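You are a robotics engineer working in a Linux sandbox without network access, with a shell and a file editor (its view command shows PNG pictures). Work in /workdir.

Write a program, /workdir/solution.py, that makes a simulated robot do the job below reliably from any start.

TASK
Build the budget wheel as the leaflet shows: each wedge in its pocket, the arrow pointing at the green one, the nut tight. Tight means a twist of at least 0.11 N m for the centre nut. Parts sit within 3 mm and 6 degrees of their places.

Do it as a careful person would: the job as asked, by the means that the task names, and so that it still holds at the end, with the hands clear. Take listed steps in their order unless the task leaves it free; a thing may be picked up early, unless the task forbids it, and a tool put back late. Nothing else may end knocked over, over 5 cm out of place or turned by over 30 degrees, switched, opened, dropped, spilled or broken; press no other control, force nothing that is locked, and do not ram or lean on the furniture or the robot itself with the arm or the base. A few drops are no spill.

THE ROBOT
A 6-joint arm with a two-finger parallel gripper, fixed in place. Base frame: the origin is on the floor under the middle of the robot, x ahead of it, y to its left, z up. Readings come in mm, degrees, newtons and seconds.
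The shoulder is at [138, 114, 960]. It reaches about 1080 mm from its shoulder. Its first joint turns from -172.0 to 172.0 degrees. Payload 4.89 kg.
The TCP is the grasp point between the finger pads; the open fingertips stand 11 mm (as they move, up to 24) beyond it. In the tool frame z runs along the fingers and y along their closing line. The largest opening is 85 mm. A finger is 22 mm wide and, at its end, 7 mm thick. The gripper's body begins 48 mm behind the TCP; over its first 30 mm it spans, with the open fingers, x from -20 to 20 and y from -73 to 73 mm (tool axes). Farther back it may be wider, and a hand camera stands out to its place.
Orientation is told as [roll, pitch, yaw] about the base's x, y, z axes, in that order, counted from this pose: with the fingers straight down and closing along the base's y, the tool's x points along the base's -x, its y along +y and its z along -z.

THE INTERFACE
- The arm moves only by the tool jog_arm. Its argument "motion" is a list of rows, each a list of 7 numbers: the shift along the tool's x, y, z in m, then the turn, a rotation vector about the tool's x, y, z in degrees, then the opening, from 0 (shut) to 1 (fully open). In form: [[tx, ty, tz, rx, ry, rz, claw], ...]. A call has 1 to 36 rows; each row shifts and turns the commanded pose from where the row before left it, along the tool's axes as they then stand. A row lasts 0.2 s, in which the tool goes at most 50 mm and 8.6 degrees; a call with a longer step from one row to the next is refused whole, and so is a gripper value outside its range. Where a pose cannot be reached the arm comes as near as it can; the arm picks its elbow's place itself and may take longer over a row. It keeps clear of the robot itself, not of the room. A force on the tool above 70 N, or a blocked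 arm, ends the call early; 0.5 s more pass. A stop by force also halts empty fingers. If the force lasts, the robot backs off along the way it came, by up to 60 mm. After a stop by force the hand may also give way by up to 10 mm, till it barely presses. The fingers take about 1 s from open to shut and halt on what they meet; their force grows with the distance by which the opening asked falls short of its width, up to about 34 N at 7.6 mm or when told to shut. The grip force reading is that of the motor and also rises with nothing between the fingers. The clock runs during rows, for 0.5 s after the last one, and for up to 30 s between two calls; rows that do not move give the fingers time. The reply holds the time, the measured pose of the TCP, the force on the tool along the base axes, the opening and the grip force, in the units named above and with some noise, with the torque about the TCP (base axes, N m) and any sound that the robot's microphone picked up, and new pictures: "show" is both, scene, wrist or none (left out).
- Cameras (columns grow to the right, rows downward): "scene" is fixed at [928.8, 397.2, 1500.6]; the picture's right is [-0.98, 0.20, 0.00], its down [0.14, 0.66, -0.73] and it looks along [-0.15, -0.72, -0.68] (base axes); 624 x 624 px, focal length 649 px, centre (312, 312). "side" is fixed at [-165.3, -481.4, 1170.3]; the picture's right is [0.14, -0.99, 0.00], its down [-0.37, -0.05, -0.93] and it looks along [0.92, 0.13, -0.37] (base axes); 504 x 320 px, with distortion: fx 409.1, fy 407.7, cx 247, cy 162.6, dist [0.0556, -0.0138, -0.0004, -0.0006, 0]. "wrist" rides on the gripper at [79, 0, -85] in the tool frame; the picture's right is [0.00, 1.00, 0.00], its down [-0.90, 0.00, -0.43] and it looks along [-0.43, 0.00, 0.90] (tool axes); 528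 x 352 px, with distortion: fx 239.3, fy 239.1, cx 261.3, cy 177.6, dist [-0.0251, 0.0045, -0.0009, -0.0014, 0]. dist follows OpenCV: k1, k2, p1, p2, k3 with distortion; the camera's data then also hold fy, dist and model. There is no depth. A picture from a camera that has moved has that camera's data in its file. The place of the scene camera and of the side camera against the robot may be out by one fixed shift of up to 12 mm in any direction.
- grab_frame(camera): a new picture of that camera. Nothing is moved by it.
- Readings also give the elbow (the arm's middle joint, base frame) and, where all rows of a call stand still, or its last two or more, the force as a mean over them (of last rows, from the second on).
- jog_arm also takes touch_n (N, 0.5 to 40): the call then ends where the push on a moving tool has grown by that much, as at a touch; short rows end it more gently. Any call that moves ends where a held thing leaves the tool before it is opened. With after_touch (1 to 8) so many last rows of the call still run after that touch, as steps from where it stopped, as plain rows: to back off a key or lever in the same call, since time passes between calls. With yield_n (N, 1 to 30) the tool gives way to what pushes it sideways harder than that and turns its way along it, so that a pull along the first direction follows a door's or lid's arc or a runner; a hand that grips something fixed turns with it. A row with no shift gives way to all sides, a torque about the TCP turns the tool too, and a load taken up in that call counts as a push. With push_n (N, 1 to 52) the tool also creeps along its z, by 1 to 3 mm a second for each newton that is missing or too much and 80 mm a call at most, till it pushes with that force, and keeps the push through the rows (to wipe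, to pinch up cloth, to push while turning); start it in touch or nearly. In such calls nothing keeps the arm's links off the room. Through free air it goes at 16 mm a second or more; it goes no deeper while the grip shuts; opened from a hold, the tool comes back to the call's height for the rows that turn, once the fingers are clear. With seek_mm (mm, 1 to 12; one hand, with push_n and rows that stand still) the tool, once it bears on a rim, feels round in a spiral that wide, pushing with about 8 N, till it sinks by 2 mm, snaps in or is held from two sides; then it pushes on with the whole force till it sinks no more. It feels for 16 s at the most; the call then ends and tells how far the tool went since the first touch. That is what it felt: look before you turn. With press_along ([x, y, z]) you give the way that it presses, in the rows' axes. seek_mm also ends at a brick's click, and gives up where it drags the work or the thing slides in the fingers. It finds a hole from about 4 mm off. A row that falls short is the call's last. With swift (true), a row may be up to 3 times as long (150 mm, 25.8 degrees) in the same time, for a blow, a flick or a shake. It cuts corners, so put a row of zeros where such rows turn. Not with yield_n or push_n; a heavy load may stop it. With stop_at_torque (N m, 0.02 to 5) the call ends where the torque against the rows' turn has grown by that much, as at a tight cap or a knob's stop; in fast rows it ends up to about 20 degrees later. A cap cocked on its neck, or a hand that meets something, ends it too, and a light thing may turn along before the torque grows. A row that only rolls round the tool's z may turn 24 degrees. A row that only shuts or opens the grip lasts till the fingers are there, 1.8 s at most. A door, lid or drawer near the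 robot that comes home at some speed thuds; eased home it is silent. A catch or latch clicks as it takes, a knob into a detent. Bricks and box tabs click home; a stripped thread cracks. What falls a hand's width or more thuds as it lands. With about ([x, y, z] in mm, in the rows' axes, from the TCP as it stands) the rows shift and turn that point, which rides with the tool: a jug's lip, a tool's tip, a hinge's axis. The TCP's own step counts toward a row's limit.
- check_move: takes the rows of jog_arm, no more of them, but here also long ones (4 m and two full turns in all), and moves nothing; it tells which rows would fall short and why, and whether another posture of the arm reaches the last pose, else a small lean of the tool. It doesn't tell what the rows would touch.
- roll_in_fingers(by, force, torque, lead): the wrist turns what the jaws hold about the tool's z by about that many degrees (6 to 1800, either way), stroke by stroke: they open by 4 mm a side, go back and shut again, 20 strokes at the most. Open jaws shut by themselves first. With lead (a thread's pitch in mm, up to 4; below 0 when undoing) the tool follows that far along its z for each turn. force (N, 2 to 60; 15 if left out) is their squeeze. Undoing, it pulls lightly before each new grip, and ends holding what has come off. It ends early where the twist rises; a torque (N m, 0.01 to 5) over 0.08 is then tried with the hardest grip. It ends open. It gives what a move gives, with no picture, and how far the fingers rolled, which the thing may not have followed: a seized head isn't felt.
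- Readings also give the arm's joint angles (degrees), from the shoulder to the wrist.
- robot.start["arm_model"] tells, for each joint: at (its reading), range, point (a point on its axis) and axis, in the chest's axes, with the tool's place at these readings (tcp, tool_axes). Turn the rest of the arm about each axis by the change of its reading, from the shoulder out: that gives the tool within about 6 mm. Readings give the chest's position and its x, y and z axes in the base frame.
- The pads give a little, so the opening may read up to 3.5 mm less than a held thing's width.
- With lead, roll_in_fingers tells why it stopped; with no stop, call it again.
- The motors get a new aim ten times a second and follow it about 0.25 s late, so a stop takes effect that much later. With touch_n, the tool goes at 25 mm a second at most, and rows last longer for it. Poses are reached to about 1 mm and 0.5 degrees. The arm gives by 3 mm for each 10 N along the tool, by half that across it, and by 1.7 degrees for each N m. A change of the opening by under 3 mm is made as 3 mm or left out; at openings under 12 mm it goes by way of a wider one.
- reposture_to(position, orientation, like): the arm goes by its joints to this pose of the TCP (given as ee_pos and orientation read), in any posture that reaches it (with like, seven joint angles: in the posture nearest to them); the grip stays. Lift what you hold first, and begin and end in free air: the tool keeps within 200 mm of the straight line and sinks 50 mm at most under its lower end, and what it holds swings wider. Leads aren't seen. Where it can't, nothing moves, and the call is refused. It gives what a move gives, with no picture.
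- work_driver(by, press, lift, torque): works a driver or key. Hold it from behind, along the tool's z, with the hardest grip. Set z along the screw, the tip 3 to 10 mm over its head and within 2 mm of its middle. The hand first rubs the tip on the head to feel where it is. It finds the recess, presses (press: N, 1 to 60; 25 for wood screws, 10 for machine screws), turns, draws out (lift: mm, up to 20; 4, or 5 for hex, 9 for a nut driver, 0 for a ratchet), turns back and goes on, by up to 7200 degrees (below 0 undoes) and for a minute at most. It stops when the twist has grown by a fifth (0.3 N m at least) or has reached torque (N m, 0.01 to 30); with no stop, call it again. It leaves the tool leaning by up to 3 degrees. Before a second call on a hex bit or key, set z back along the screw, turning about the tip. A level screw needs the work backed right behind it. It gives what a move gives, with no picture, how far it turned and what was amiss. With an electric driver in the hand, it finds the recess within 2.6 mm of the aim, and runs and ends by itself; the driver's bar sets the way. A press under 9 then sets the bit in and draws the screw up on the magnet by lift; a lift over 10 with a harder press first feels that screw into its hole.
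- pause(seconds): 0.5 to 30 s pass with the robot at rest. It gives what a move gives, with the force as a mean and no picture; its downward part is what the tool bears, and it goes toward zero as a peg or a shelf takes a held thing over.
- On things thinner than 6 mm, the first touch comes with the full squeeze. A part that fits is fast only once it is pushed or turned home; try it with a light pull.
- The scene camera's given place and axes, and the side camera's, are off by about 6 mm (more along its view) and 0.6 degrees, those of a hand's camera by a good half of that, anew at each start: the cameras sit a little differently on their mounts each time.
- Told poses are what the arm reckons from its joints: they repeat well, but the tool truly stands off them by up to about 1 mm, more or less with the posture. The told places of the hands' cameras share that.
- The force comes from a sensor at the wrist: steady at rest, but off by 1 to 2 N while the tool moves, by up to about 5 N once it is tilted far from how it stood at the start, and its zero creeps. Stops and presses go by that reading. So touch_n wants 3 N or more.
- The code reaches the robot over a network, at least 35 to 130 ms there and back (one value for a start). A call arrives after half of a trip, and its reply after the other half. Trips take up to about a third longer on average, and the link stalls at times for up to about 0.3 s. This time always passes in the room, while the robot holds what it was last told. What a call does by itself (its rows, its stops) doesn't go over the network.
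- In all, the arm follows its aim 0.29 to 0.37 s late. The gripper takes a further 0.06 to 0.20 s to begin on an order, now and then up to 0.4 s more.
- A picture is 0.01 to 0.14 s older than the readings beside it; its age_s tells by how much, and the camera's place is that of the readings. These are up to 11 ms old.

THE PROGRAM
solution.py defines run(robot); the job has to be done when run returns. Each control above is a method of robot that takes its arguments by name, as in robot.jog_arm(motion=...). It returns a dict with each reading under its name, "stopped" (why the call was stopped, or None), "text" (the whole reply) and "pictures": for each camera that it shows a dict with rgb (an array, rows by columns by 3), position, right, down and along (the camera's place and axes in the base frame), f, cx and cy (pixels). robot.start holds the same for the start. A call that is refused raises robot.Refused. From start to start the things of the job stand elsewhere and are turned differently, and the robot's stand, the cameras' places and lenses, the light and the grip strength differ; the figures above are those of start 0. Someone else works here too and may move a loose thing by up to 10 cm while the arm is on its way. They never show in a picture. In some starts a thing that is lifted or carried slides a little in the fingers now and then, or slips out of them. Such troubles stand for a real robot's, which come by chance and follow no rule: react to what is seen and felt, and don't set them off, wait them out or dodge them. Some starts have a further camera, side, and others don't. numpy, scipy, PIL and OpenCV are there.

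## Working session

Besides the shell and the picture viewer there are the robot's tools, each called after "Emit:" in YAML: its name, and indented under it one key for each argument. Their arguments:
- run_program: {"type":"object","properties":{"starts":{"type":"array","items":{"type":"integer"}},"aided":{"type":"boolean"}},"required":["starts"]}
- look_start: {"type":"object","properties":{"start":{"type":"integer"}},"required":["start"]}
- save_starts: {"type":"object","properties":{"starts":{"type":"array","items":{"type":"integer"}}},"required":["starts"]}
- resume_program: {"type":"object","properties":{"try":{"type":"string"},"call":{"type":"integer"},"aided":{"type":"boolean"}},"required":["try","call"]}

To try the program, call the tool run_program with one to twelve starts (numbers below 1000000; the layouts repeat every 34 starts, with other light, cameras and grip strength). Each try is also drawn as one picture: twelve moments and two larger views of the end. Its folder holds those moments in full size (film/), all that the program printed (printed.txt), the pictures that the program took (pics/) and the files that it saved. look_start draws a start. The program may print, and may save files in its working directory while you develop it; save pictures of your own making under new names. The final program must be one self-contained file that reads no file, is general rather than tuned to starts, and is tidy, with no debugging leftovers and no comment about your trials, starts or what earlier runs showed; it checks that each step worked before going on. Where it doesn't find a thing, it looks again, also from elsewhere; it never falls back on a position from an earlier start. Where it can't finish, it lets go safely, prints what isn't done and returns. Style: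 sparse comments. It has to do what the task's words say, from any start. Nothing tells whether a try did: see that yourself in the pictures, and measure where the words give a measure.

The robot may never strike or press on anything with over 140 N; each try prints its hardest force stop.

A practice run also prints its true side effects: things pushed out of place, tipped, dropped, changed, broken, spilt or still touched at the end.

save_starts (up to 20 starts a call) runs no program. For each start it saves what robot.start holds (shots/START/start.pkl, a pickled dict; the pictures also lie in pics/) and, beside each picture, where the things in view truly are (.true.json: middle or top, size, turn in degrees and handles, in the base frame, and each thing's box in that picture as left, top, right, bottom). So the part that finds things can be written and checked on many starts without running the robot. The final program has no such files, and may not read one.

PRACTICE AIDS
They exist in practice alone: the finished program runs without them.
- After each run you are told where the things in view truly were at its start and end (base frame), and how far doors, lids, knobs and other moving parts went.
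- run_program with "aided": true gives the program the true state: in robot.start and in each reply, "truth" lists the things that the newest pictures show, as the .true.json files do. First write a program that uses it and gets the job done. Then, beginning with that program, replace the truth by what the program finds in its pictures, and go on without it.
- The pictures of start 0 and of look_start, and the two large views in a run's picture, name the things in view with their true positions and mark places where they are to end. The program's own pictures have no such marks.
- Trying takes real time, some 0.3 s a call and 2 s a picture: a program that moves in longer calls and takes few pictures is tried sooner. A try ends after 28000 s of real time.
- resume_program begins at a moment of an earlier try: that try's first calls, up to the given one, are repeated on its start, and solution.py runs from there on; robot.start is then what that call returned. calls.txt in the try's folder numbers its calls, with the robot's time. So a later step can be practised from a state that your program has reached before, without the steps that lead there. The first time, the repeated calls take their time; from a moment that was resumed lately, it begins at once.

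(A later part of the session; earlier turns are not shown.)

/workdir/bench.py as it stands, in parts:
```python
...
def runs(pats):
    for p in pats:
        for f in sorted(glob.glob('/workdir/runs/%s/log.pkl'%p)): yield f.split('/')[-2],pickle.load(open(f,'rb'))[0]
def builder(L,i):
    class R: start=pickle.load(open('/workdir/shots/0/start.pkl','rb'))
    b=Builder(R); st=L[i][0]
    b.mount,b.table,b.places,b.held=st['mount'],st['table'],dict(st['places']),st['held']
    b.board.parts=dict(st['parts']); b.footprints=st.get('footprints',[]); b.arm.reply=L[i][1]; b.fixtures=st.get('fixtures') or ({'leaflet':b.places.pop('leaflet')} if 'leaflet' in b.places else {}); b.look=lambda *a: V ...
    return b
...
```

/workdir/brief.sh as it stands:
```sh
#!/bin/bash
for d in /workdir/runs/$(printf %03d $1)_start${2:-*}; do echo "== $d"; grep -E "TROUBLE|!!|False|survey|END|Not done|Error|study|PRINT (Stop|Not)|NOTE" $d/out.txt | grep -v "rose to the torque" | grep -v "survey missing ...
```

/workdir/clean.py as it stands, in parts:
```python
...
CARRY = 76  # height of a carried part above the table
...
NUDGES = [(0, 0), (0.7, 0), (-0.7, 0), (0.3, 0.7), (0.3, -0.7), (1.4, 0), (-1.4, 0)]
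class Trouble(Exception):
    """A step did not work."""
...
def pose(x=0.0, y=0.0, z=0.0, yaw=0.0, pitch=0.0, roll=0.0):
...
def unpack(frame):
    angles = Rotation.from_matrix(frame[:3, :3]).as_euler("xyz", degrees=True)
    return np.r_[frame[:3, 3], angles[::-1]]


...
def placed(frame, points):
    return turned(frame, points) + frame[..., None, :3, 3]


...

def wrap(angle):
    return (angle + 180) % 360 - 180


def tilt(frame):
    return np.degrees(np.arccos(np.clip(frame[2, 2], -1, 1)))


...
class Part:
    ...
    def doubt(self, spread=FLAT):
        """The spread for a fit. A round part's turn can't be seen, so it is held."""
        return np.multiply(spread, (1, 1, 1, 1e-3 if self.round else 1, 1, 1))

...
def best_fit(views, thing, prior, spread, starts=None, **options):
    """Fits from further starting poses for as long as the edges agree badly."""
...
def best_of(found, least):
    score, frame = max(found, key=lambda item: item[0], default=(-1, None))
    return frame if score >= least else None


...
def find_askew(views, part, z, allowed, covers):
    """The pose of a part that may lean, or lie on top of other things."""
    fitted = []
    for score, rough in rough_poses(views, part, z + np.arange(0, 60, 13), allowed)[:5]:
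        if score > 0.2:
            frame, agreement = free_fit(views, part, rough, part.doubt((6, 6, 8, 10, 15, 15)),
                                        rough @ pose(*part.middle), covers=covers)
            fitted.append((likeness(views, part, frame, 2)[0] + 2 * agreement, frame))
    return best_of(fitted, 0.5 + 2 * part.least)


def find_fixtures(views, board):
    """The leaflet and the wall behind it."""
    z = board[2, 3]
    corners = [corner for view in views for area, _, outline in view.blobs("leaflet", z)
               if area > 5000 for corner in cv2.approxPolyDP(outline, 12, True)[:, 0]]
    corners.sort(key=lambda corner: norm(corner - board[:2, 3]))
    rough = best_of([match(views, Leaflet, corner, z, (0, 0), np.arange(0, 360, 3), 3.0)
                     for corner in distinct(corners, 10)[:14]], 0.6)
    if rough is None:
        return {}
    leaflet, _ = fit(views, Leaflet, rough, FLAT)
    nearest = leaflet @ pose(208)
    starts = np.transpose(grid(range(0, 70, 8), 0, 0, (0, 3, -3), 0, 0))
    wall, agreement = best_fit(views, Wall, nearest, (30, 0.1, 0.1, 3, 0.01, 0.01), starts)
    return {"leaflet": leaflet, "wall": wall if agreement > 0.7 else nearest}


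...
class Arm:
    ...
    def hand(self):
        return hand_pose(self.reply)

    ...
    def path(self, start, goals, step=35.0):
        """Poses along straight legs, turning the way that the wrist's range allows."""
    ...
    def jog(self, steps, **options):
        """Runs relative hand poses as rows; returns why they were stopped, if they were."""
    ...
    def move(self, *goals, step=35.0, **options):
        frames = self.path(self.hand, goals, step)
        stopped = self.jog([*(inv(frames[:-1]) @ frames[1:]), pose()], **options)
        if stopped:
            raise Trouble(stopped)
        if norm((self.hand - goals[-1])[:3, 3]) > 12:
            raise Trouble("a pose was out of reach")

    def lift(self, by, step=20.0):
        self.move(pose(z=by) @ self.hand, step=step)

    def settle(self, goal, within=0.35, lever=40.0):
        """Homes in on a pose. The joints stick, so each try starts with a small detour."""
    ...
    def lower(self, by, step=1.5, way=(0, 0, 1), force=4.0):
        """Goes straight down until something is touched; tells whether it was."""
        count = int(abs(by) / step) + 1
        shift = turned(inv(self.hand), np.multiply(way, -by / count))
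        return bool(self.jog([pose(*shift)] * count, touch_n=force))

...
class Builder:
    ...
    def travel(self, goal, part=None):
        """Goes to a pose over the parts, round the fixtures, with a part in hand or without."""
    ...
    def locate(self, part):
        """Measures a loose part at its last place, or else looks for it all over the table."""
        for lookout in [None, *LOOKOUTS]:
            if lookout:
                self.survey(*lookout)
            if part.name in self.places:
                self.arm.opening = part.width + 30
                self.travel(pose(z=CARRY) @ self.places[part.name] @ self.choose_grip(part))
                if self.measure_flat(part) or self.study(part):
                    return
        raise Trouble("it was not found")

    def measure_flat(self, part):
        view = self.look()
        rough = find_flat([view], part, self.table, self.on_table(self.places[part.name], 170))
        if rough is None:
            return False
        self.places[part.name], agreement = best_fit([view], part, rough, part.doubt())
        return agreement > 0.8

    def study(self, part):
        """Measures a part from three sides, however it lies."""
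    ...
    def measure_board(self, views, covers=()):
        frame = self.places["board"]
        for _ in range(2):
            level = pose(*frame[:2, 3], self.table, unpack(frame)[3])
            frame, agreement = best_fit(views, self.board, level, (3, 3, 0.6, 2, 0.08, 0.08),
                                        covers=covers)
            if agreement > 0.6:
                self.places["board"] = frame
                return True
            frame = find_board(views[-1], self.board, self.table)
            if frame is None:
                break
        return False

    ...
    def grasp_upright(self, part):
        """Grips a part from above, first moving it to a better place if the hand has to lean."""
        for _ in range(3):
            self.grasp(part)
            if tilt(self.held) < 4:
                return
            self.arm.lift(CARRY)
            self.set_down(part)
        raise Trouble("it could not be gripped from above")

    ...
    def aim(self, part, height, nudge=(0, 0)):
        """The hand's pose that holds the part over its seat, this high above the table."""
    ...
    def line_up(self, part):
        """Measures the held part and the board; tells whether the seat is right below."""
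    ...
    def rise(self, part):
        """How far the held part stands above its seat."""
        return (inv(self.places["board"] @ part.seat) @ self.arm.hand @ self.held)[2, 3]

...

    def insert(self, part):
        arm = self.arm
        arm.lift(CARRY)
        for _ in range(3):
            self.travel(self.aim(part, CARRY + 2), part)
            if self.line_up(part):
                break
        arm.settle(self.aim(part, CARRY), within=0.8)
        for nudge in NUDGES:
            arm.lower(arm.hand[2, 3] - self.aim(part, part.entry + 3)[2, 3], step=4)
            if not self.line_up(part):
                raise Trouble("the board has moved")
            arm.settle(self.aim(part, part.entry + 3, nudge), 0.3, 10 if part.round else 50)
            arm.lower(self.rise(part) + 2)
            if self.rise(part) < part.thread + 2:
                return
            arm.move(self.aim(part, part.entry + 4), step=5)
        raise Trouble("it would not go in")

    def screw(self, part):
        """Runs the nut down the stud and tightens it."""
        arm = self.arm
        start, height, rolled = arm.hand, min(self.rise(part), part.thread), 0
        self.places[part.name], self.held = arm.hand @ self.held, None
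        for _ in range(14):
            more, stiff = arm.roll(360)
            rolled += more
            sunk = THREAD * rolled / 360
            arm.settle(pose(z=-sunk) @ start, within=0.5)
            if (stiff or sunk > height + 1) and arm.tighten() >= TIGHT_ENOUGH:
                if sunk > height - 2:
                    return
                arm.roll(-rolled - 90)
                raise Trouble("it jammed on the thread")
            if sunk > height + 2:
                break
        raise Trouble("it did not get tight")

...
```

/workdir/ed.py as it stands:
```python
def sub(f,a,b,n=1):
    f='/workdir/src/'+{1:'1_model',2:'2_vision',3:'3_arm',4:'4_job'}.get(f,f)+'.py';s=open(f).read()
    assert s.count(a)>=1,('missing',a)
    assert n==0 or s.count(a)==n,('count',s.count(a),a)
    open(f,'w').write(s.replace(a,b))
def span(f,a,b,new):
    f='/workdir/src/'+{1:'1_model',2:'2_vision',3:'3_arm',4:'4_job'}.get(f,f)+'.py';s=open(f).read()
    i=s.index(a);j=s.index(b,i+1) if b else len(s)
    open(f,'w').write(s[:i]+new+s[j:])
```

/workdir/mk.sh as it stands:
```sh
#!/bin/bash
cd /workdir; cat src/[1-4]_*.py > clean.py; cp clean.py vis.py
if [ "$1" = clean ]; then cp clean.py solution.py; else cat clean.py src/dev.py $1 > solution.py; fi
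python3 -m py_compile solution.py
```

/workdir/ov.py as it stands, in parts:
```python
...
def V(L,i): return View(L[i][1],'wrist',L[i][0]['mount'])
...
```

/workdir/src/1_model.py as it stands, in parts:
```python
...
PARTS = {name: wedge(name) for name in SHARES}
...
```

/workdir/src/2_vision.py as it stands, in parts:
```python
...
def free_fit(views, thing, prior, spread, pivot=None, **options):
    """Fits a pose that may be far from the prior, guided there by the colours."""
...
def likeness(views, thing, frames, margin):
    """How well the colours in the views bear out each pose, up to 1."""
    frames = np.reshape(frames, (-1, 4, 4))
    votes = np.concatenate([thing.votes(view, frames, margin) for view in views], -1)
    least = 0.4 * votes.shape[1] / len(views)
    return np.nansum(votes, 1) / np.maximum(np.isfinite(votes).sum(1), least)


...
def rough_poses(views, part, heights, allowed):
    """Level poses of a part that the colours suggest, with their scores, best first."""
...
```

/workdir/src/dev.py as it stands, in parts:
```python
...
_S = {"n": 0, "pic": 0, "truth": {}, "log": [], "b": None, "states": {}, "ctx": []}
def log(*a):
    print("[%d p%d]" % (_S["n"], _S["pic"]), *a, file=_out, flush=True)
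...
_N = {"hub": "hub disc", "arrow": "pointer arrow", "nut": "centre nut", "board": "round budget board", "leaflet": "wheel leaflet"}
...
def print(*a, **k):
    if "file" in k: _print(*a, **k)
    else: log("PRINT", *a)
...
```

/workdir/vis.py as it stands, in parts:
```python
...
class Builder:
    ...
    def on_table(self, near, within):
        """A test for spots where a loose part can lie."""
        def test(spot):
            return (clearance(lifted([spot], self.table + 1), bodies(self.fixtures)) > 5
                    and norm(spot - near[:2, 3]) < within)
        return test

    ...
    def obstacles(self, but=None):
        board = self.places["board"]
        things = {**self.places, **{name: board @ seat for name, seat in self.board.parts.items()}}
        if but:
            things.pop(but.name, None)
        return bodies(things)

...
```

```bash
cd /workdir && cat > /tmp/e.py <<'E'
from ed import *
span(4,'    def insert','    def screw','''    def carry(self, part):
        """Brings the held part over its seat, just above where its close fit begins."""
        arm = self.arm
        for _ in range(4):
            arm.lift(max(15, self.table + CARRY - (arm.hand @ self.held)[2, 3]))
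            self.travel(self.aim(part, CARRY + 2), part)
            if self.line_up(part):
                arm.settle(self.aim(part, CARRY), within=0.8)
                arm.lower(arm.hand[2, 3] - self.aim(part, part.entry + 3)[2, 3], step=4)
                if self.line_up(part):
                    return
        raise Trouble("the board keeps moving")

    def insert(self, part):
        arm = self.arm
        self.carry(part)
        for nudge in NUDGES:
            arm.settle(self.aim(part, part.entry + 3, nudge), 0.3, 10 if part.round else 50)
            arm.lower(self.rise(part) + 2)
            if self.rise(part) < part.thread + 2:
                return
            arm.move(self.aim(part, part.entry + 4), step=5)
            if not self.line_up(part):
                self.carry(part)
        raise Trouble("it would not go in")

''')
sub(4,'''                if self.measure_flat(part) or self.study(part):
                    return
''','''                agreement = self.measure_flat(part)
                if agreement > 0.8 or self.study(part) or agreement > 0.6:
                    return
''')
sub(4,'''        if rough is None:
            return False
        self.places[part.name], agreement = best_fit([view], part, rough, part.doubt())
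        return agreement > 0.8
''','''        if rough is None:
            return 0
        self.places[part.name], agreement = best_fit([view], part, rough, part.doubt())
        return agreement
''')
sub(2,'''    return best_of(fitted, 0.5 + 2 * part.least)
''','''    frame = best_of(fitted, 0.5 + 2 * part.least)
    if frame is None or np.ptp(placed(frame, part.outline[:, :3])[:, 2]) > 2.5:
        return frame
    return levelled(frame, z if frame[2, 3] < z + 4 else frame[2, 3])
''')
sub(1,'''def wrap(''','''def levelled(frame, z):
    return pose(*frame[:2, 3], z, unpack(frame)[3])


def wrap(''')
sub(4,'''            level = pose(*frame[:2, 3], self.table, unpack(frame)[3])
            frame, agreement = best_fit(views, self.board, level, (3, 3, 0.6, 2, 0.08, 0.08),
                                        covers=covers)''','''            frame, agreement = best_fit(views, self.board, levelled(frame, self.table),
                                        (3, 3, 0.6, 2, 0.08, 0.08), covers=covers)''')
sub(4,"            if tilt(self.held) < 4:\n","            if tilt(self.held) < 4 and tilt(self.places[part.name]) < 1:\n")
E
./py /tmp/e.py && cat > sab.py <<'E'

_rng = np.random.default_rng()
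_dropped = set()
_travel = Builder.travel
def _t(self, goal, part=None):
    if part and part.name not in _dropped and "insert:" + part.name in _S["ctx"]:
        _dropped.add(part.name)
        fr = self.arm.path(self.arm.hand, [goal], 28)
        k = int(_rng.integers(max(1, len(fr) // 4), len(fr)))
        self.arm.move(fr[k]); self.arm.opening = part.width + 12
        self.arm.jog([pose()] * 2)
        log("NOTE sabotage", part.name, k, len(fr))
        raise Trouble("sabotage")
    return _travel(self, goal, part)
Builder.travel = _t
_fp = Builder.fit_part
class _Skip(Exception): pass
_loc = Builder.locate
def _l(self, part):
    _S["tries"] += 1
    if _S["tries"] > 7: raise _Skip()
    return _loc(self, part)
Builder.locate = _l
_sv = Builder.survey
def _s(self, *a):
    if _S["ctx"]:
        _S["tries"] += 3
        if _S["tries"] > 7: raise _Skip()
    return _sv(self, *a)
Builder.survey = _s
def _f(self, part):
    _S["tries"] = 0
    try: _fp(self, part)
    except _Skip: log("NOTE skipped", part.name, _S["truth"].get(_N.get(part.name, part.name + " wedge")))
Builder.fit_part = _f
Builder.empty_pockets = (lambda f: lambda s: [] if f(s) else [])(Builder.empty_pockets)
E
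./mk.sh sab.py; cat > lint.py <<'E'
import ast,sys,builtins
src=open('/workdir/clean.py').read(); t=ast.parse(src)
defs={n.name for n in ast.walk(t) if isinstance(n,(ast.FunctionDef,ast.ClassDef))}
stores={n.id for n in ast.walk(t) if isinstance(n,ast.Name) and isinstance(n.ctx,ast.Store)}|{a.arg for a in ast.walk(t) if isinstance(a,ast.arg)}|{(a.asname or a.name) for a in ast.walk(t) if isinstance(a,ast.alias)}|{h.name for h in ast.walk(t) if isinstance(h,ast.ExceptHandler)}
loads={n.id for n in ast.walk(t) if isinstance(n,ast.Name) and isinstance(n.ctx,ast.Load)}
attrs={n.attr for n in ast.walk(t) if isinstance(n,ast.Attribute) and isinstance(n.ctx,ast.Load)}
sattrs={n.attr for n in ast.walk(t) if isinstance(n,ast.Attribute) and isinstance(n.ctx,ast.Store)}
print('undefined',loads-defs-stores-set(dir(builtins)))
print('unused',(defs|stores|sattrs)-loads-attrs)
own={n.attr for n in ast.walk(t) if isinstance(n,ast.Attribute) and ast.unparse(n.value) in('self','arm','self.arm','part','view','builder')}
print('bad attr',own-defs-sattrs-stores)
print('long',[i+1 for i,l in enumerate(src.split('\n')) if len(l)>100],len(src.split('\n')))
E
./py lint.py
```

```text
undefined set()
unused {'run', '_', '__init__'}
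bad attr set()
long [440, 537] 1268
```

Emit:
run_program:
  starts: [15,16,17]
  aided: true

```text
start 15: the program ran to its end; ended at 1364 s after 631 calls; force stops 0; side effects: none; picture: runs/016_start15/film.png
truly, at the start (base frame, mm): round budget board middle [672.0, -318.0, 772.0], turned -135.0 degrees; blue wedge middle [643.0, -599.0, 757.0], turned -140.0 degrees; orange wedge middle [768.0, -147.0, 757.0], turned 32.0 degrees; purple wedge middle [458.0, -359.0, 757.0], turned -145.0 degrees; green wedge middle [456.0, -564.0, 757.0], turned -160.0 degrees; red wedge middle [973.0, 22.0, 757.0], turned 120.0 degrees; teal wedge middle [571.0, -503.0, 757.0], turned -139.0 degrees; yellow wedge middle [812.0, 7.0, 757.0], turned -32.0 degrees; pink wedge middle [339.0, -471.0, 757.0], turned 19.0 degrees; hub disc middle [932.0, -99.0, 745.0], turned -120.0 degrees; pointer arrow middle [526.0, -431.0, 745.0], turned 157.0 degrees; centre nut middle [787.0, -413.0, 748.0], turned 118.0 degrees
truly, at the end (base frame, mm): round budget board middle [671.0, -317.0, 772.0], turned -135.0 degrees; blue wedge middle [704.0, -271.0, 775.0], turned 56.0 degrees; orange wedge middle [632.0, -278.0, 775.0], turned 135.0 degrees; purple wedge middle [615.0, -319.0, 775.0], turned -178.0 degrees; green wedge middle [631.0, -357.0, 775.0], turned -135.0 degrees; red wedge middle [673.0, -373.0, 775.0], turned -89.0 degrees; teal wedge middle [689.0, -566.0, 752.0], turned 108.0 degrees; yellow wedge middle [723.0, -341.0, 775.0], turned -25.0 degrees; pink wedge middle [727.0, -321.0, 775.0], turned -4.0 degrees; hub disc middle [671.0, -318.0, 777.0], turned 18.0 degrees; pointer arrow middle [661.0, -328.0, 787.0], turned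 -135.0 degrees; centre nut middle [671.0, -317.0, 800.0], turned 120.0 degrees; wheel leaflet middle [1035.0, -207.0, 873.0], turned -135.0 degrees
truly, parts that move: third window handle turns from 0 (shut) to 90 (open) degrees: 0 at the start, 0 to 0 on the way, 0 at the end

start 16: the program ran to its end; ended at 1311 s after 617 calls; force stops 0; side effects: none; picture: runs/016_start16/film.png
truly, at the start (base frame, mm): round budget board middle [637.0, -424.0, 772.0], turned -135.0 degrees; blue wedge middle [511.0, -751.0, 757.0], turned -129.0 degrees; orange wedge middle [858.0, -190.0, 757.0], turned -84.0 degrees; purple wedge middle [410.0, -434.0, 757.0], turned -153.0 degrees; green wedge middle [410.0, -636.0, 757.0], turned 70.0 degrees; red wedge middle [764.0, -104.0, 757.0], turned 119.0 degrees; teal wedge middle [577.0, -646.0, 757.0], turned 169.0 degrees; yellow wedge middle [737.0, -229.0, 757.0], turned -59.0 degrees; pink wedge middle [336.0, -588.0, 757.0], turned 41.0 degrees; hub disc middle [959.0, -86.0, 745.0], turned 72.0 degrees; pointer arrow middle [475.0, -546.0, 745.0], turned 153.0 degrees; centre nut middle [702.0, -644.0, 748.0], turned -116.0 degrees
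truly, at the end (base frame, mm): round budget board middle [637.0, -423.0, 772.0], turned -135.0 degrees; blue wedge middle [668.0, -377.0, 775.0], turned 56.0 degrees; orange wedge middle [597.0, -384.0, 775.0], turned 135.0 degrees; purple wedge middle [580.0, -425.0, 775.0], turned -178.0 degrees; green wedge middle [597.0, -463.0, 775.0], turned -135.0 degrees; red wedge middle [638.0, -479.0, 775.0], turned -88.0 degrees; teal wedge middle [671.0, -468.0, 775.0], turned -52.0 degrees; yellow wedge middle [687.0, -448.0, 775.0], turned -25.0 degrees; pink wedge middle [693.0, -427.0, 775.0], turned -4.0 degrees; hub disc middle [637.0, -423.0, 777.0], turned 29.0 degrees; pointer arrow middle [627.0, -433.0, 787.0], turned -135.0 degrees; centre nut middle [637.0, -423.0, 800.0], turned -118.0 degrees; wheel leaflet middle [1000.0, -313.0, 873.0], turned -135.0 degrees
truly, parts that move: third window handle turns from 0 (shut) to 90 (open) degrees: 0 at the start, 0 to 0 on the way, 0 at the end

start 17: the program ran to its end; ended at 2220 s after 962 calls; force stops 0; side effects: wheel debt on the floor; wheel fun on the floor; picture: runs/016_start17/film.png
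truly, at the start (base frame, mm): round budget board middle [516.0, -304.0, 772.0], turned 53.0 degrees; blue wedge middle [467.0, -717.0, 757.0], turned 72.0 degrees; orange wedge middle [706.0, -210.0, 757.0], turned -108.0 degrees; purple wedge middle [352.0, -371.0, 757.0], turned 135.0 degrees; green wedge middle [347.0, -582.0, 757.0], turned 125.0 degrees; red wedge middle [808.0, -97.0, 757.0], turned -165.0 degrees; teal wedge middle [650.0, -564.0, 757.0], turned 49.0 degrees; yellow wedge middle [611.0, -137.0, 757.0], turned 33.0 degrees; pink wedge middle [293.0, -486.0, 757.0], turned -3.0 degrees; hub disc middle [631.0, -436.0, 745.0], turned -35.0 degrees; pointer arrow middle [470.0, -502.0, 745.0], turned -118.0 degrees; centre nut middle [561.0, -587.0, 748.0], turned -57.0 degrees
truly, at the end (base frame, mm): round budget board middle [365.0, -446.0, 783.0], turned 49.0 degrees; blue wedge middle [336.0, -495.0, 779.0], turned -121.0 degrees; orange wedge middle [407.0, -484.0, 783.0], turned -41.0 degrees; purple wedge middle [415.0, -375.0, 803.0], turned -25.0 degrees; green wedge middle [353.0, -410.0, 797.0], turned 53.0 degrees; red wedge middle [300.0, 1429.0, 11.0], turned 174.0 degrees; teal wedge middle [614.0, -599.0, 757.0], turned 15.0 degrees; yellow wedge middle [419.0, 115.0, 17.0], turned -81.0 degrees; pink wedge middle [410.0, -383.0, 747.0], turned 95.0 degrees; hub disc middle [665.0, -253.0, 745.0], turned -33.0 degrees; pointer arrow middle [479.0, -539.0, 745.0], turned -124.0 degrees; centre nut middle [364.0, -450.0, 811.0], turned -32.0 degrees
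```

```bash
cd /workdir && W=190 ./brief.sh 16 | grep -v "TROUBLE.*sabotage" | sed 's/\[[0-9., ]*,[0-9., ]*\]//'
```

```text
== /workdir/runs/016_start15
[35 p14] !! ['stopped in row 5: the held thing left the tool; the commanded pose is now the measured one']
[63 p20] NOTE sabotage blue 8 28
[77 p26] study blue True  [ 660.72 -543.79 739.86 -83.75 0. 0. ] vs true [-1.1 -0.2 -0.1 0.2] tilt 0
[109 p33] NOTE sabotage orange 6 15
[123 p39] study orange True  [ 716.87 -194.9 750.5 74.65 30.92 1.97] vs true [-11.9 1.1 -7.5 0.6] tilt 32
[172 p48] NOTE sabotage purple 3 7
[186 p54] study purple True  [ 528.15 -343.64 748.27 -161.32 23.56 1.6 ] vs true [-8.5 0.2 -5.7 -0.3] tilt 24
[229 p63] NOTE sabotage green 3 11
[267 p73] NOTE sabotage red 24 29
[281 p79] study red True  [ 716.72 -338.53 767.43 -59.64 8.69 4.26] vs true [-3.8 1. -2.6 -0.6] tilt 10
[324 p88] NOTE sabotage teal 9 13
[338 p94] study teal False  [ 680.25 -541.56 739.81 93.79 0. -0. ] vs true [ 6.9 0.8 4.8 -14.2] tilt 90
[348 p99] survey missing [] teal vs true [ 6.9 0.8 4.8 -14.2] tilt 90
[356 p103] study teal False  [ 679.32 -548.63 739.93 93.87 -0. -0. ] vs true [ 0.5 3.8 4.9 -14.1] tilt 90
[356 p103] NOTE skipped teal {'name': 'teal wedge', 'centre': [689.0, -566.0, 752.0], 'size': , 'yaw': 108.0, 'tilt': 90, 'foot_top_z': [721.0, 784.0]}
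[367 p105] NOTE sabotage yellow 13 14
[381 p111] study yellow True  [ 740.78 -345.8 761.61 -23.63 1.94 9.68] vs true [-0.8 2.9 -0.4 0.4] tilt 11
[387 p112] !! ['stopped in row 5: the held thing left the tool; the commanded pose is now the measured one']
[398 p116] confirm yellow False [0.28] [ 736.49 -357.06 739.99 -35.39 -0. 0. ] vs true [ 0.4 -2.4 -22. -0.4] tilt 14
[406 p120] study yellow True  [ 734.57 -357.81 762.4 -35.22 0.64 -13.77] vs true [-0.8 -4.1 0.4 -0.2] tilt 14
[452 p129] NOTE sabotage pink 5 16
[490 p140] NOTE sabotage hub 9 14
[526 p150] NOTE sabotage arrow 9 11
[540 p156] study arrow True  [ 656.25 -344. 780.91 -162.71 11.47 -11.22] vs true [-0.4 -1.9 1.9 0.3] tilt 15
[586 p165] NOTE sabotage nut 1 7
[607 p171] roll (360,) (360.0, False)
[608 p171] roll (360,) (360.0, False)
[609 p171] roll (360,) (360.0, False)
[612 p171] roll (360,) (360.0, False)
[614 p171] roll (360,) (360.0, False)
[616 p171] roll (360,) (360.0, False)
[624 p171] tighten NOTE 0.21 7
[631 p173] PRINT Not fitted: teal
[631 p173] END 1364.1
== /workdir/runs/016_start16
[36 p14] NOTE sabotage blue 14 26
[50 p20] study blue True  [ 589.42 -556.98 758.17 -29.84 0.18 14.19] vs true [-0.5 4.6 1.2 -0.8] tilt 14
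[93 p29] NOTE sabotage orange 12 20
[107 p35] study orange True  [ 664.96 -298.27 754.99 -158.68 -12.06 23.01] vs true [ 3.1 6.5 6. -0.7] tilt 26
[149 p44] NOTE sabotage purple 2 7
[189 p54] NOTE sabotage green 27 29
[203 p60] study green True  [ 572.21 -482.69 765.89 -129.97 -1.81 -0.1 ] vs true [ 0.5 -0.4 0.9 0. ] tilt 2
[249 p69] NOTE sabotage red 8 29
[304 p81] NOTE sabotage teal 11 20
[343 p91] NOTE sabotage yellow 2 9
[397 p103] NOTE sabotage pink 12 15
[407 p106] TROUBLE ['grasp:pink', 'approach:pink'] the hand met something
[420 p112] study pink True  [ 649.89 -453.34 772.36 1.81 0. 0. ] vs true [-0.1 0. 0.4 -0.2] tilt 0
[459 p120] !! ['heard: thud']
[459 p120] NOTE sabotage hub 8 18
[495 p130] !! ['stopped in row 5: the held thing left the tool; the commanded pose is now the measured one']
[495 p130] TROUBLE ['insert:arrow'] stopped in row 5: the held thing left the tool; the commanded pose is now the measured one
[511 p134] NOTE sabotage arrow 2 10
[547 p146] study nut True  [ 704.06 -645.15 740.12 0. -9.12 -3.41] vs true [ 0.1 2.4 0.1 116. ] tilt 0
[568 p149] NOTE sabotage nut 5 8
[582 p155] study nut True  [ 643. -472.79 772.04 -0. 0. 0. ] vs true [ -0.8 0.6 0. 131. ] tilt 0
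[596 p158] roll (360,) (360.0, False)
[598 p158] roll (360,) (360.0, False)
[600 p158] roll (360,) (360.0, False)
[602 p158] roll (360,) (360.0, False)
[603 p158] roll (360,) (360.0, False)
[605 p158] roll (360,) (360.0, False)
[610 p158] tighten NOTE 0.21 3
[617 p160] END 1311.0
== /workdir/runs/016_start17
[64 p24] NOTE sabotage blue 19 27
[109 p34] NOTE sabotage orange 10 11
[123 p40] study orange True  [ 580.77 -353.8 764.46 -41.91 -6.63 0.29] vs true [ 1.2 -0.4 1.5 0.1] tilt 7
[170 p49] NOTE sabotage purple 27 33
[184 p55] study purple False  [ 550.67 -301.69 816.68 -26.86 -0.04 -0.19] vs true [-20.2 -70.1 52.7 -21.9] tilt 88
[194 p60] survey missing [] purple vs true [-20.2 -70.1 52.7 -21.9] tilt 88
[202 p64] study purple False  [ 550.67 -301.69 816.68 -26.86 -0.04 -0.19] vs true [-20.2 -70.1 52.7 -21.9] tilt 88
[202 p64] NOTE skipped purple {'name': 'purple wedge', 'centre': [558.0, -232.0, 781.0], 'size': , 'yaw': -5.0, 'tilt': 88, 'foot_top_z': [741.0, 821.0]}
[213 p66] NOTE sabotage green 34 40
[227 p72] study green True  [ 525.48 -284.09 779.49 55.22 53.13 3.37] vs true [-20.8 0.6 -8.5 0.2] tilt 53
[229 p72] TROUBLE ['grasp:green', 'approach:green'] the hand met something
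[242 p78] study green True  [ 525.39 -283.92 778.95 55.58 53.29 3.91] vs true [-20.7 0.8 -9. 0.6] tilt 53
[244 p78] TROUBLE ['grasp:green', 'approach:green'] the hand met something
[259 p85] survey missing [] purple vs true [-29.5 -69.6 52.7 -22.9] tilt 88 green vs true [-20.7 0.8 -9. 0.6] tilt 53
[267 p89] study green True  [ 525.52 -284.08 778.69 54.88 53.49 2.94] vs true [-20.7 0.6 -9.3 -0.1] tilt 53
[272 p91] NOTE skipped green {'name': 'green wedge', 'centre': [527.0, -283.0, 805.0], 'size': , 'yaw': 55.0, 'tilt': 53, 'foot_top_z': [761.0, 848.0]}
[282 p93] NOTE sabotage red 31 37
[296 p99] study red True  [ 561.65 -113.76 758.07 -114.66 -15.24 42.91] vs true [-1.7 -2.2 24.1 0.3] tilt 136
[301 p100] TROUBLE ['grasp:red'] the grip missed
[314 p106] study red True  [ 561.64 -113.66 758.18 -114.66 -14.99 43.2 ] vs true [-1.8 -2.3 24.2 0.3] tilt 136
[319 p107] TROUBLE ['grasp:red'] the grip missed
[334 p114] survey missing [] purple vs true [-24.2 -71.4 52.7 -17.9] tilt 88 green vs true [-30.5 -5.2 -6.3 -27.1] tilt 39
[342 p118] study red True  [ 561.92 -113.65 758.06 -114.44 -15. 42.86] vs true [-1.9 -2. 24.1 0.6] tilt 136
[347 p119] TROUBLE ['grasp:red'] the grip missed
[352 p121] NOTE skipped red {'name': 'red wedge', 'centre': [571.0, -99.0, 751.0], 'size': , 'yaw': -115.0, 'tilt': 136, 'foot_top_z': [707.0, 796.0]}
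[374 p125] NOTE sabotage teal 5 13
[388 p131] study teal True  [ 546.77 -407.35 781.4 93.19 -42.84 -48.02] vs true [-6.2 2.6 31.4 0.2] tilt 120
[393 p132] TROUBLE ['grasp:teal'] the grip missed
[406 p138] study teal True  [ 546.72 -407.19 780.66 93.36 -42.95 -47.42] vs true [-6. 2.6 30.7 0.4] tilt 120
[411 p139] TROUBLE ['grasp:teal'] the grip missed
[426 p146] survey missing [] purple vs true [-24.2 -71.4 52.7 -17.9] tilt 88 green vs true [-30.5 -5.2 -6.3 -27.1] tilt 39 teal vs true [-5.8 2.3 31.3 0.6] tilt 120
[426 p146] NOTE skipped teal {'name': 'teal wedge', 'centre': [550.0, -420.0, 767.0], 'size': , 'yaw': 93.0, 'tilt': 120, 'foot_top_z': [719.0, 815.0]}
[436 p148] NOTE sabotage yellow 9 19
[437 p148] !! ['heard: thud']
[450 p154] study yellow False [] [ 535.17 -203.64 815.45 97.7 -0.19 -0.14] vs true [313.9 64.9 815.4 178.7] tilt 0
[460 p159] survey missing [] purple vs true [-24.2 -71.4 52.7 -17.9] tilt 88 green vs true [-30.6 -4.2 -6.3 -27.1] tilt 39 teal vs true [-5.8 2.3 31.3 0.6] tilt 120 yellow vs true [313.9 64.
[468 p163] study yellow False [] [ 535.17 -203.64 815.45 97.7 -0.19 -0.14] vs true [313.9 64.9 815.4 178.7] tilt 0
[468 p163] NOTE skipped yellow {'name': 'yellow wedge', 'centre': , 'size': [80.0, 39.0, 34.0], 'yaw': -81.0, 'tilt': 0, 'foot_top_z': [0.0, 34.0]}
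[478 p165] NOTE sabotage pink 15 26
[492 p171] study pink True  [ 401.82 -393.91 750.57 99.08 -15.84 45.94] vs true [ 2.3 16.7 20.6 2.1] tilt 90
[495 p172] confirm pink False [0.4] [ 401.83 -396.07 750.31 99.55 -16.3 45.81] vs true [ 0.1 17. 20.3 2.5] tilt 90
[503 p176] study pink True  [ 401.62 -394.47 750.72 99.24 -16.99 45.34] vs true [ 1.8 17. 20.7 2.2] tilt 90
[506 p177] confirm pink False [0.39] [ 401.21 -396.18 750.89 99. -16.75 45.41] vs true [ 0.1 17.6 20.9 2. ] tilt 90
[514 p181] study pink True  [ 398.96 -394.08 758.41 101.61 -23.5 51.3 ] vs true [ 2.5 19.6 28.4 4.6] tilt 90
[517 p182] confirm pink False [0.39] [ 398.5 -399.6 758.05 102.55 -24.56 50.92] vs true [-3. 20.7 28. 5.6] tilt 90
[517 p182] TROUBLE ['grasp:pink', 'approach:pink'] it could not be made out from close by
[530 p188] study pink True  [ 398.88 -394.82 757.75 103.16 -24.54 45.33] vs true [ 1.7 19.7 27.7 6.2] tilt 90
[533 p189] confirm pink False [0.39] [ 398.32 -393.51 758.58 103.21 -24.6 45.31] vs true [ 3.1 20.1 28.6 6.2] tilt 90
[541 p193] study pink True  [ 402.26 -395.23 747.27 100.12 -14.21 36.66] vs true [ 0.9 16.4 17.3 3.1] tilt 90
[544 p194] confirm pink False [0.36] [ 400.09 -395.88 748.85 102.72 -16.05 35.98] vs true [ 0.5 18.7 18.9 5.7] tilt 90
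[552 p198] study pink False  [ 405.51 -396.63 739.65 105.61 -0. 0. ] vs true [-0.9 13.4 9.7 8.6] tilt 90
[552 p198] NOTE skipped pink {'name': 'pink wedge', 'centre': [421.0, -413.0, 747.0], 'size': , 'yaw': 97.0, 'tilt': 90, 'foot_top_z': [728.0, 767.0]}
[554 p199] empty_pockets NOTE ['red', 'teal', 'yellow', 'pink']
[564 p201] NOTE sabotage hub 4 8
[578 p207] study hub True  [ 544.93 -367. 771.67 0. 0. 0. ] vs true [-0.1 -0. -0.3 44. ] tilt 0
[617 p215] measure_held False  [ -1.62 0.03 -21.91 99.38 -3.39 14.57] vs true [-0.1 -0.6 -1. 45.4] tilt 13
[617 p215] TROUBLE ['insert:hub'] it is not where it was gripped
[644 p223] measure_held False  [ -1.78 -0.09 -21.39 30.75 12.12 6.21] vs true [-0.8 -0. -0.2 -8.2] tilt 11
[644 p223] TROUBLE ['insert:hub'] it is not where it was gripped
[662 p230] survey missing [] purple vs true [ -2.9 -75.6 52.7 -7.9] tilt 88 green vs true [-21.9 -32.3 14.7 -2.1] tilt 0 yellow vs true [313.9 64.9 815.4 178.7] tilt 0 pink vs true [ 0.6 13.
[708 p241] TROUBLE ['insert:hub'] it would not go in
[716 p243] NOTE skipped hub {'name': 'hub disc', 'centre': [664.0, -253.0, 745.0], 'size': , 'yaw': -33.0, 'tilt': 0, 'foot_top_z': [740.0, 750.0]}
[812 p261] NOTE skipped arrow {'name': 'pointer arrow', 'centre': [472.0, -537.0, 745.0], 'size': , 'yaw': -124.0, 'tilt': 0, 'foot_top_z': [740.0, 750.0]}
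[822 p263] NOTE sabotage nut 4 12
[844 p269] roll (360,) (360.0, False)
[845 p269] roll (360,) (360.0, False)
[847 p269] roll (360,) (360.0, False)
[848 p269] roll (360,) (360.0, False)
[850 p269] roll (360,) (360.0, False)
[859 p269] tighten NOTE 0.41 4
[871 p274] study nut True  [ 516.79 -299.46 790.56 0. -7.28 3.67] vs true [ 2.1 1.9 -1.4 32. ] tilt 0
[871 p274] TROUBLE ['check_seat:nut'] it does not lie in its place
[884 p280] study nut True  [ 516.04 -300.22 793.25 0. -9.01 0.73] vs true [ 1.8 0.9 1.2 32. ] tilt 0
[887 p281] confirm nut False [0.12] [ 515.65 -299.26 793.2 0. -9.01 0.73] vs true [ 1. 1.5 1.2 32. ] tilt 0
[895 p285] study nut True  [ 516.65 -299.37 789.6 0. -7.62 2.3 ] vs true [ 1.9 1.9 -2.4 32. ] tilt 0
[903 p286] !! ['heard: thud']
[904 p286] !! ['heard: thud']
[918 p290] study nut True  [ 492.57 -448.89 801.54 0. 5.69 -0.34] vs true [-0.4 -0.2 -0.5 34. ] tilt 7
[941 p295] study nut True  [ 415.63 -501.5 801.55 -0. -7.25 -0.85] vs true [ 1.6 0.6 -0.5 36. ] tilt 6
[960 p298] measure_board False  [ 367.48 -444.39 739.66 49.26]
[960 p298] NOTE skipped nut {'name': 'centre nut', 'centre': [364.0, -450.0, 811.0], 'size': , 'yaw': -32.0, 'tilt': 7, 'foot_top_z': [801.0, 822.0]}
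[961 p298] PRINT Not fitted: purple, green, red, teal, yellow, pink, hub, arrow, nut
[961 p298] END 2219.9
```

View /workdir/runs/016_start17/film.png

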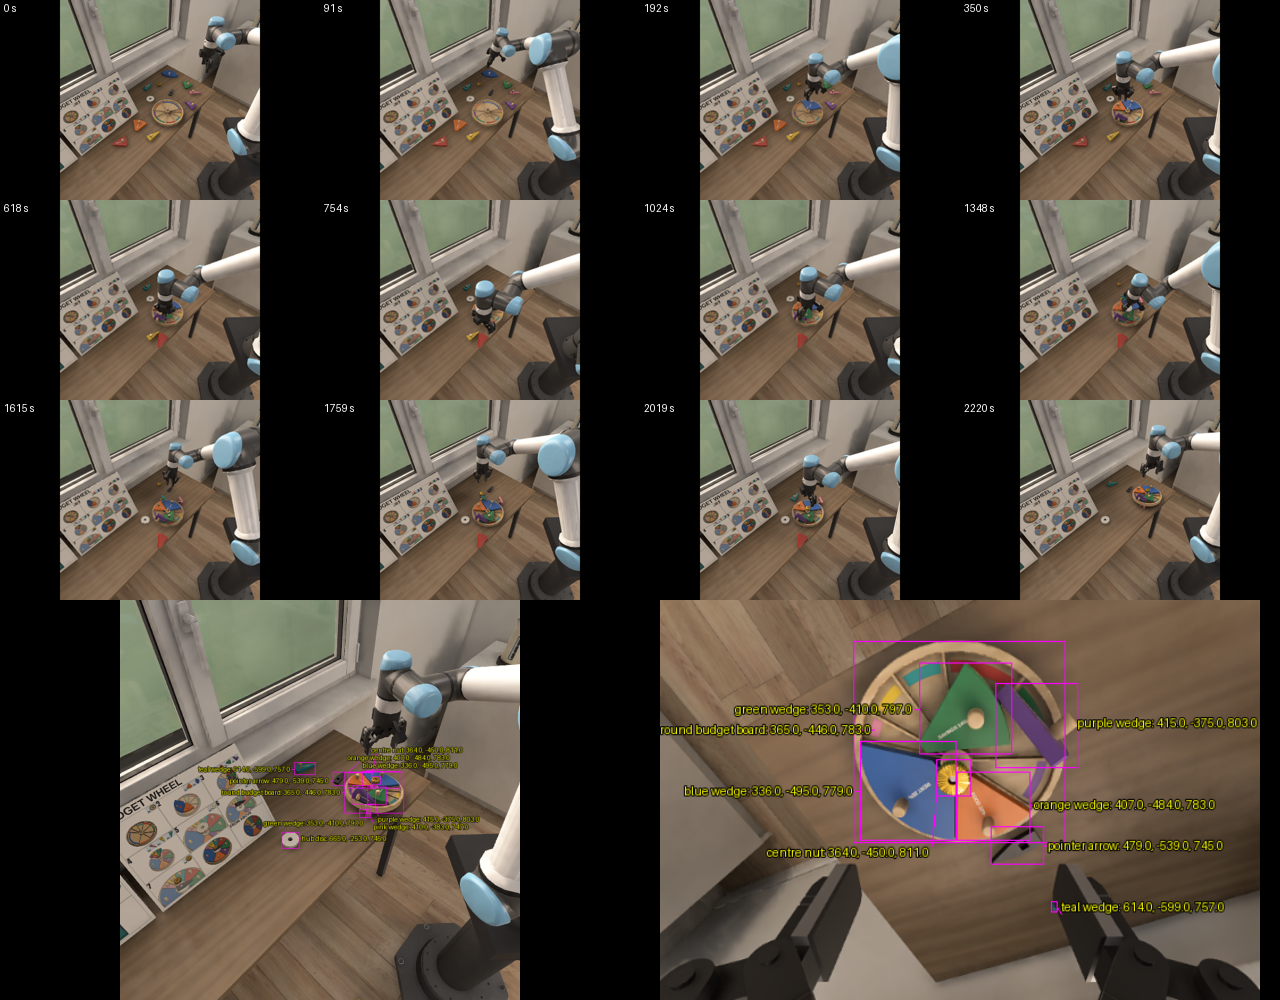

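```bash
cd /workdir && cat > bstudy.py <<'E'
from bench import *
import time
def cases(pat):
  for name,L in runs(pat.split(',')):
    ids=[i for i,(st,r) in enumerate(L) if st['ctx'] and st['ctx'][-1].startswith('study')]
    last=None
    for k in range(0,len(ids)-2,3):
        i=ids[k]; n=L[i][0]['ctx'][-1].split(':')[1]
        t=[t for j in ids[k:k+3] for t in L[j][1]['truth'] if t['name']==__import__('ov')._N.get(n,n+' wedge')]
        if not t or (n,t[0]['centre'])==last: continue
        last=(n,t[0]['centre'])
        yield name,i,n,builder(L,i),[V(L,j) for j in ids[k:k+3]],t[0]
OFF={"hub": (0, 0, 5), "arrow": (14, 0, 5), "nut": (0, 0, 8)}
def err(n,f,t): return (placed(f,np.array([OFF.get(n,(-19,0,17))],float))[0]-t['centre']).round(1)
if __name__=='__main__':
  for name,i,n,b,views,t in cases(sys.argv[1]):
    part=PARTS[n]; covers=b.obstacles(part); out=[]
    R=rough_poses(views, part, b.table + np.arange(0, 60, 13), b.on_table(b.places[n],170))[:5]
    for lean in (0.05,15):
        fitted=[]
        for score,rough in R:
            frame, agreement = free_fit(views, part, rough, part.doubt((6, 6, 8, 10, lean, lean)), rough @ pose(*part.middle), covers=covers)
            fitted.append((likeness(views, part, frame, 2)[0], agreement, frame))
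        l,a,f=max(fitted,key=lambda x:x[0]+2*x[1])
        out.append('l%.2f a%.2f %s t%.0f'%(l,a,err(n,f,t),tilt(f)))
    print(name[-2:],i,n,'tilt',t['tilt'],'|',*out,flush=True)
E
time ./py bstudy.py '016*' | tr -s ' '
```

```text
15 24 blue tilt 0 | l0.96 a0.98 [-0.4 1.1 0.2] t0 l0.96 a0.98 [-0.3 1.1 0.2] t0
15 37 orange tilt 32 | l0.53 a0.54 [ -3.1 -8.8 -14.1] t0 l0.97 a0.94 [-0.6 -0.4 -0.2] t31
15 52 purple tilt 24 | l0.72 a0.54 [ 5.4 0.1 -8.6] t0 l0.90 a0.96 [0.1 0.2 0.4] t24
15 77 red tilt 10 | l0.85 a0.56 [ 0.5 2.7 -5.1] t0 l0.99 a0.92 [-0.6 0.8 0.1] t10
15 92 teal tilt 90 | l0.43 a0.37 [-5.4 2.1 2.6] t0 l0.59 a0.45 [-3.8 3.2 9.4] t38
15 109 yellow tilt 11 | l0.72 a0.68 [-0.3 0.6 1.4] t0 l0.97 a0.92 [-0.2 -0. -0. ] t10
15 118 yellow tilt 14 | l0.71 a0.55 [-0.9 -0.2 2.1] t0 l0.93 a0.97 [-0.5 0.3 0.1] t14
15 154 arrow tilt 15 | l0.66 a0.58 [-1. 0.6 0.1] t0 l0.70 a0.95 [-0.5 0.7 -1.1] t16
16 18 blue tilt 14 | l0.69 a0.45 [2. 5.3 3.5] t0 l1.00 a0.98 [-0.1 0.8 0.7] t14
16 33 orange tilt 26 | l0.62 a0.59 [-0.4 -5.7 -5. ] t0 l0.98 a0.92 [-0.1 -0.1 0.3] t26
16 58 green tilt 2 | l0.99 a0.88 [-0.5 0.1 0.9] t0 l0.99 a0.98 [-0.2 0.3 0.3] t2
16 110 pink tilt 0 | l0.88 a0.98 [-0.1 0.1 0.3] t0 l0.89 a0.96 [-0.1 0.1 0.3] t0
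16 144 nut tilt 0 | l1.00 a0.91 [-0.6 -0.2 -0.1] t0 l0.97 a0.84 [ 0.8 -0.7 0. ] t10
16 153 nut tilt 0 | l1.00 a0.83 [-0. 0.1 -0. ] t0 l0.99 a0.90 [0.4 0.2 0. ] t4
17 38 orange tilt 7 | l0.88 a0.55 [ 0.3 -0.5 -0.1] t0 l0.92 a0.88 [-0.8 0.1 -0.9] t7
17 53 purple tilt 88 | l0.35 a0.33 [ 5.5 -2.6 -10.9] t0 l0.56 a0.45 [1.8 0. 0.2] t36
17 70 green tilt 53 | l0.33 a0.36 [-12.2 -11.3 -23.9] t0 l0.84 a0.93 [ 0.5 0.1 -0.1] t53
17 97 red tilt 136 | l0.71 a0.52 [-3.9 4.1 11.4] t0 l1.00 a0.88 [-10.9 9.7 14.1] t45
17 129 teal tilt 120 | l0.39 a0.25 [-15.3 -8.7 28.5] t0 l0.79 a0.84 [-14.6 -9.7 9.8] t61Traceback (most recent call last):
  File "/workdir/bstudy.py", line 24, in <module>
    l,a,f=max(fitted,key=lambda x:x[0]+2*x[1])
          ~~~^^^^^^^^^^^^^^^^^^^^^^^^^^^^^^^^^
ValueError: max() iterable argument is empty

real	3m1.875s
user	3m1.251s
sys	0m0.804s
```

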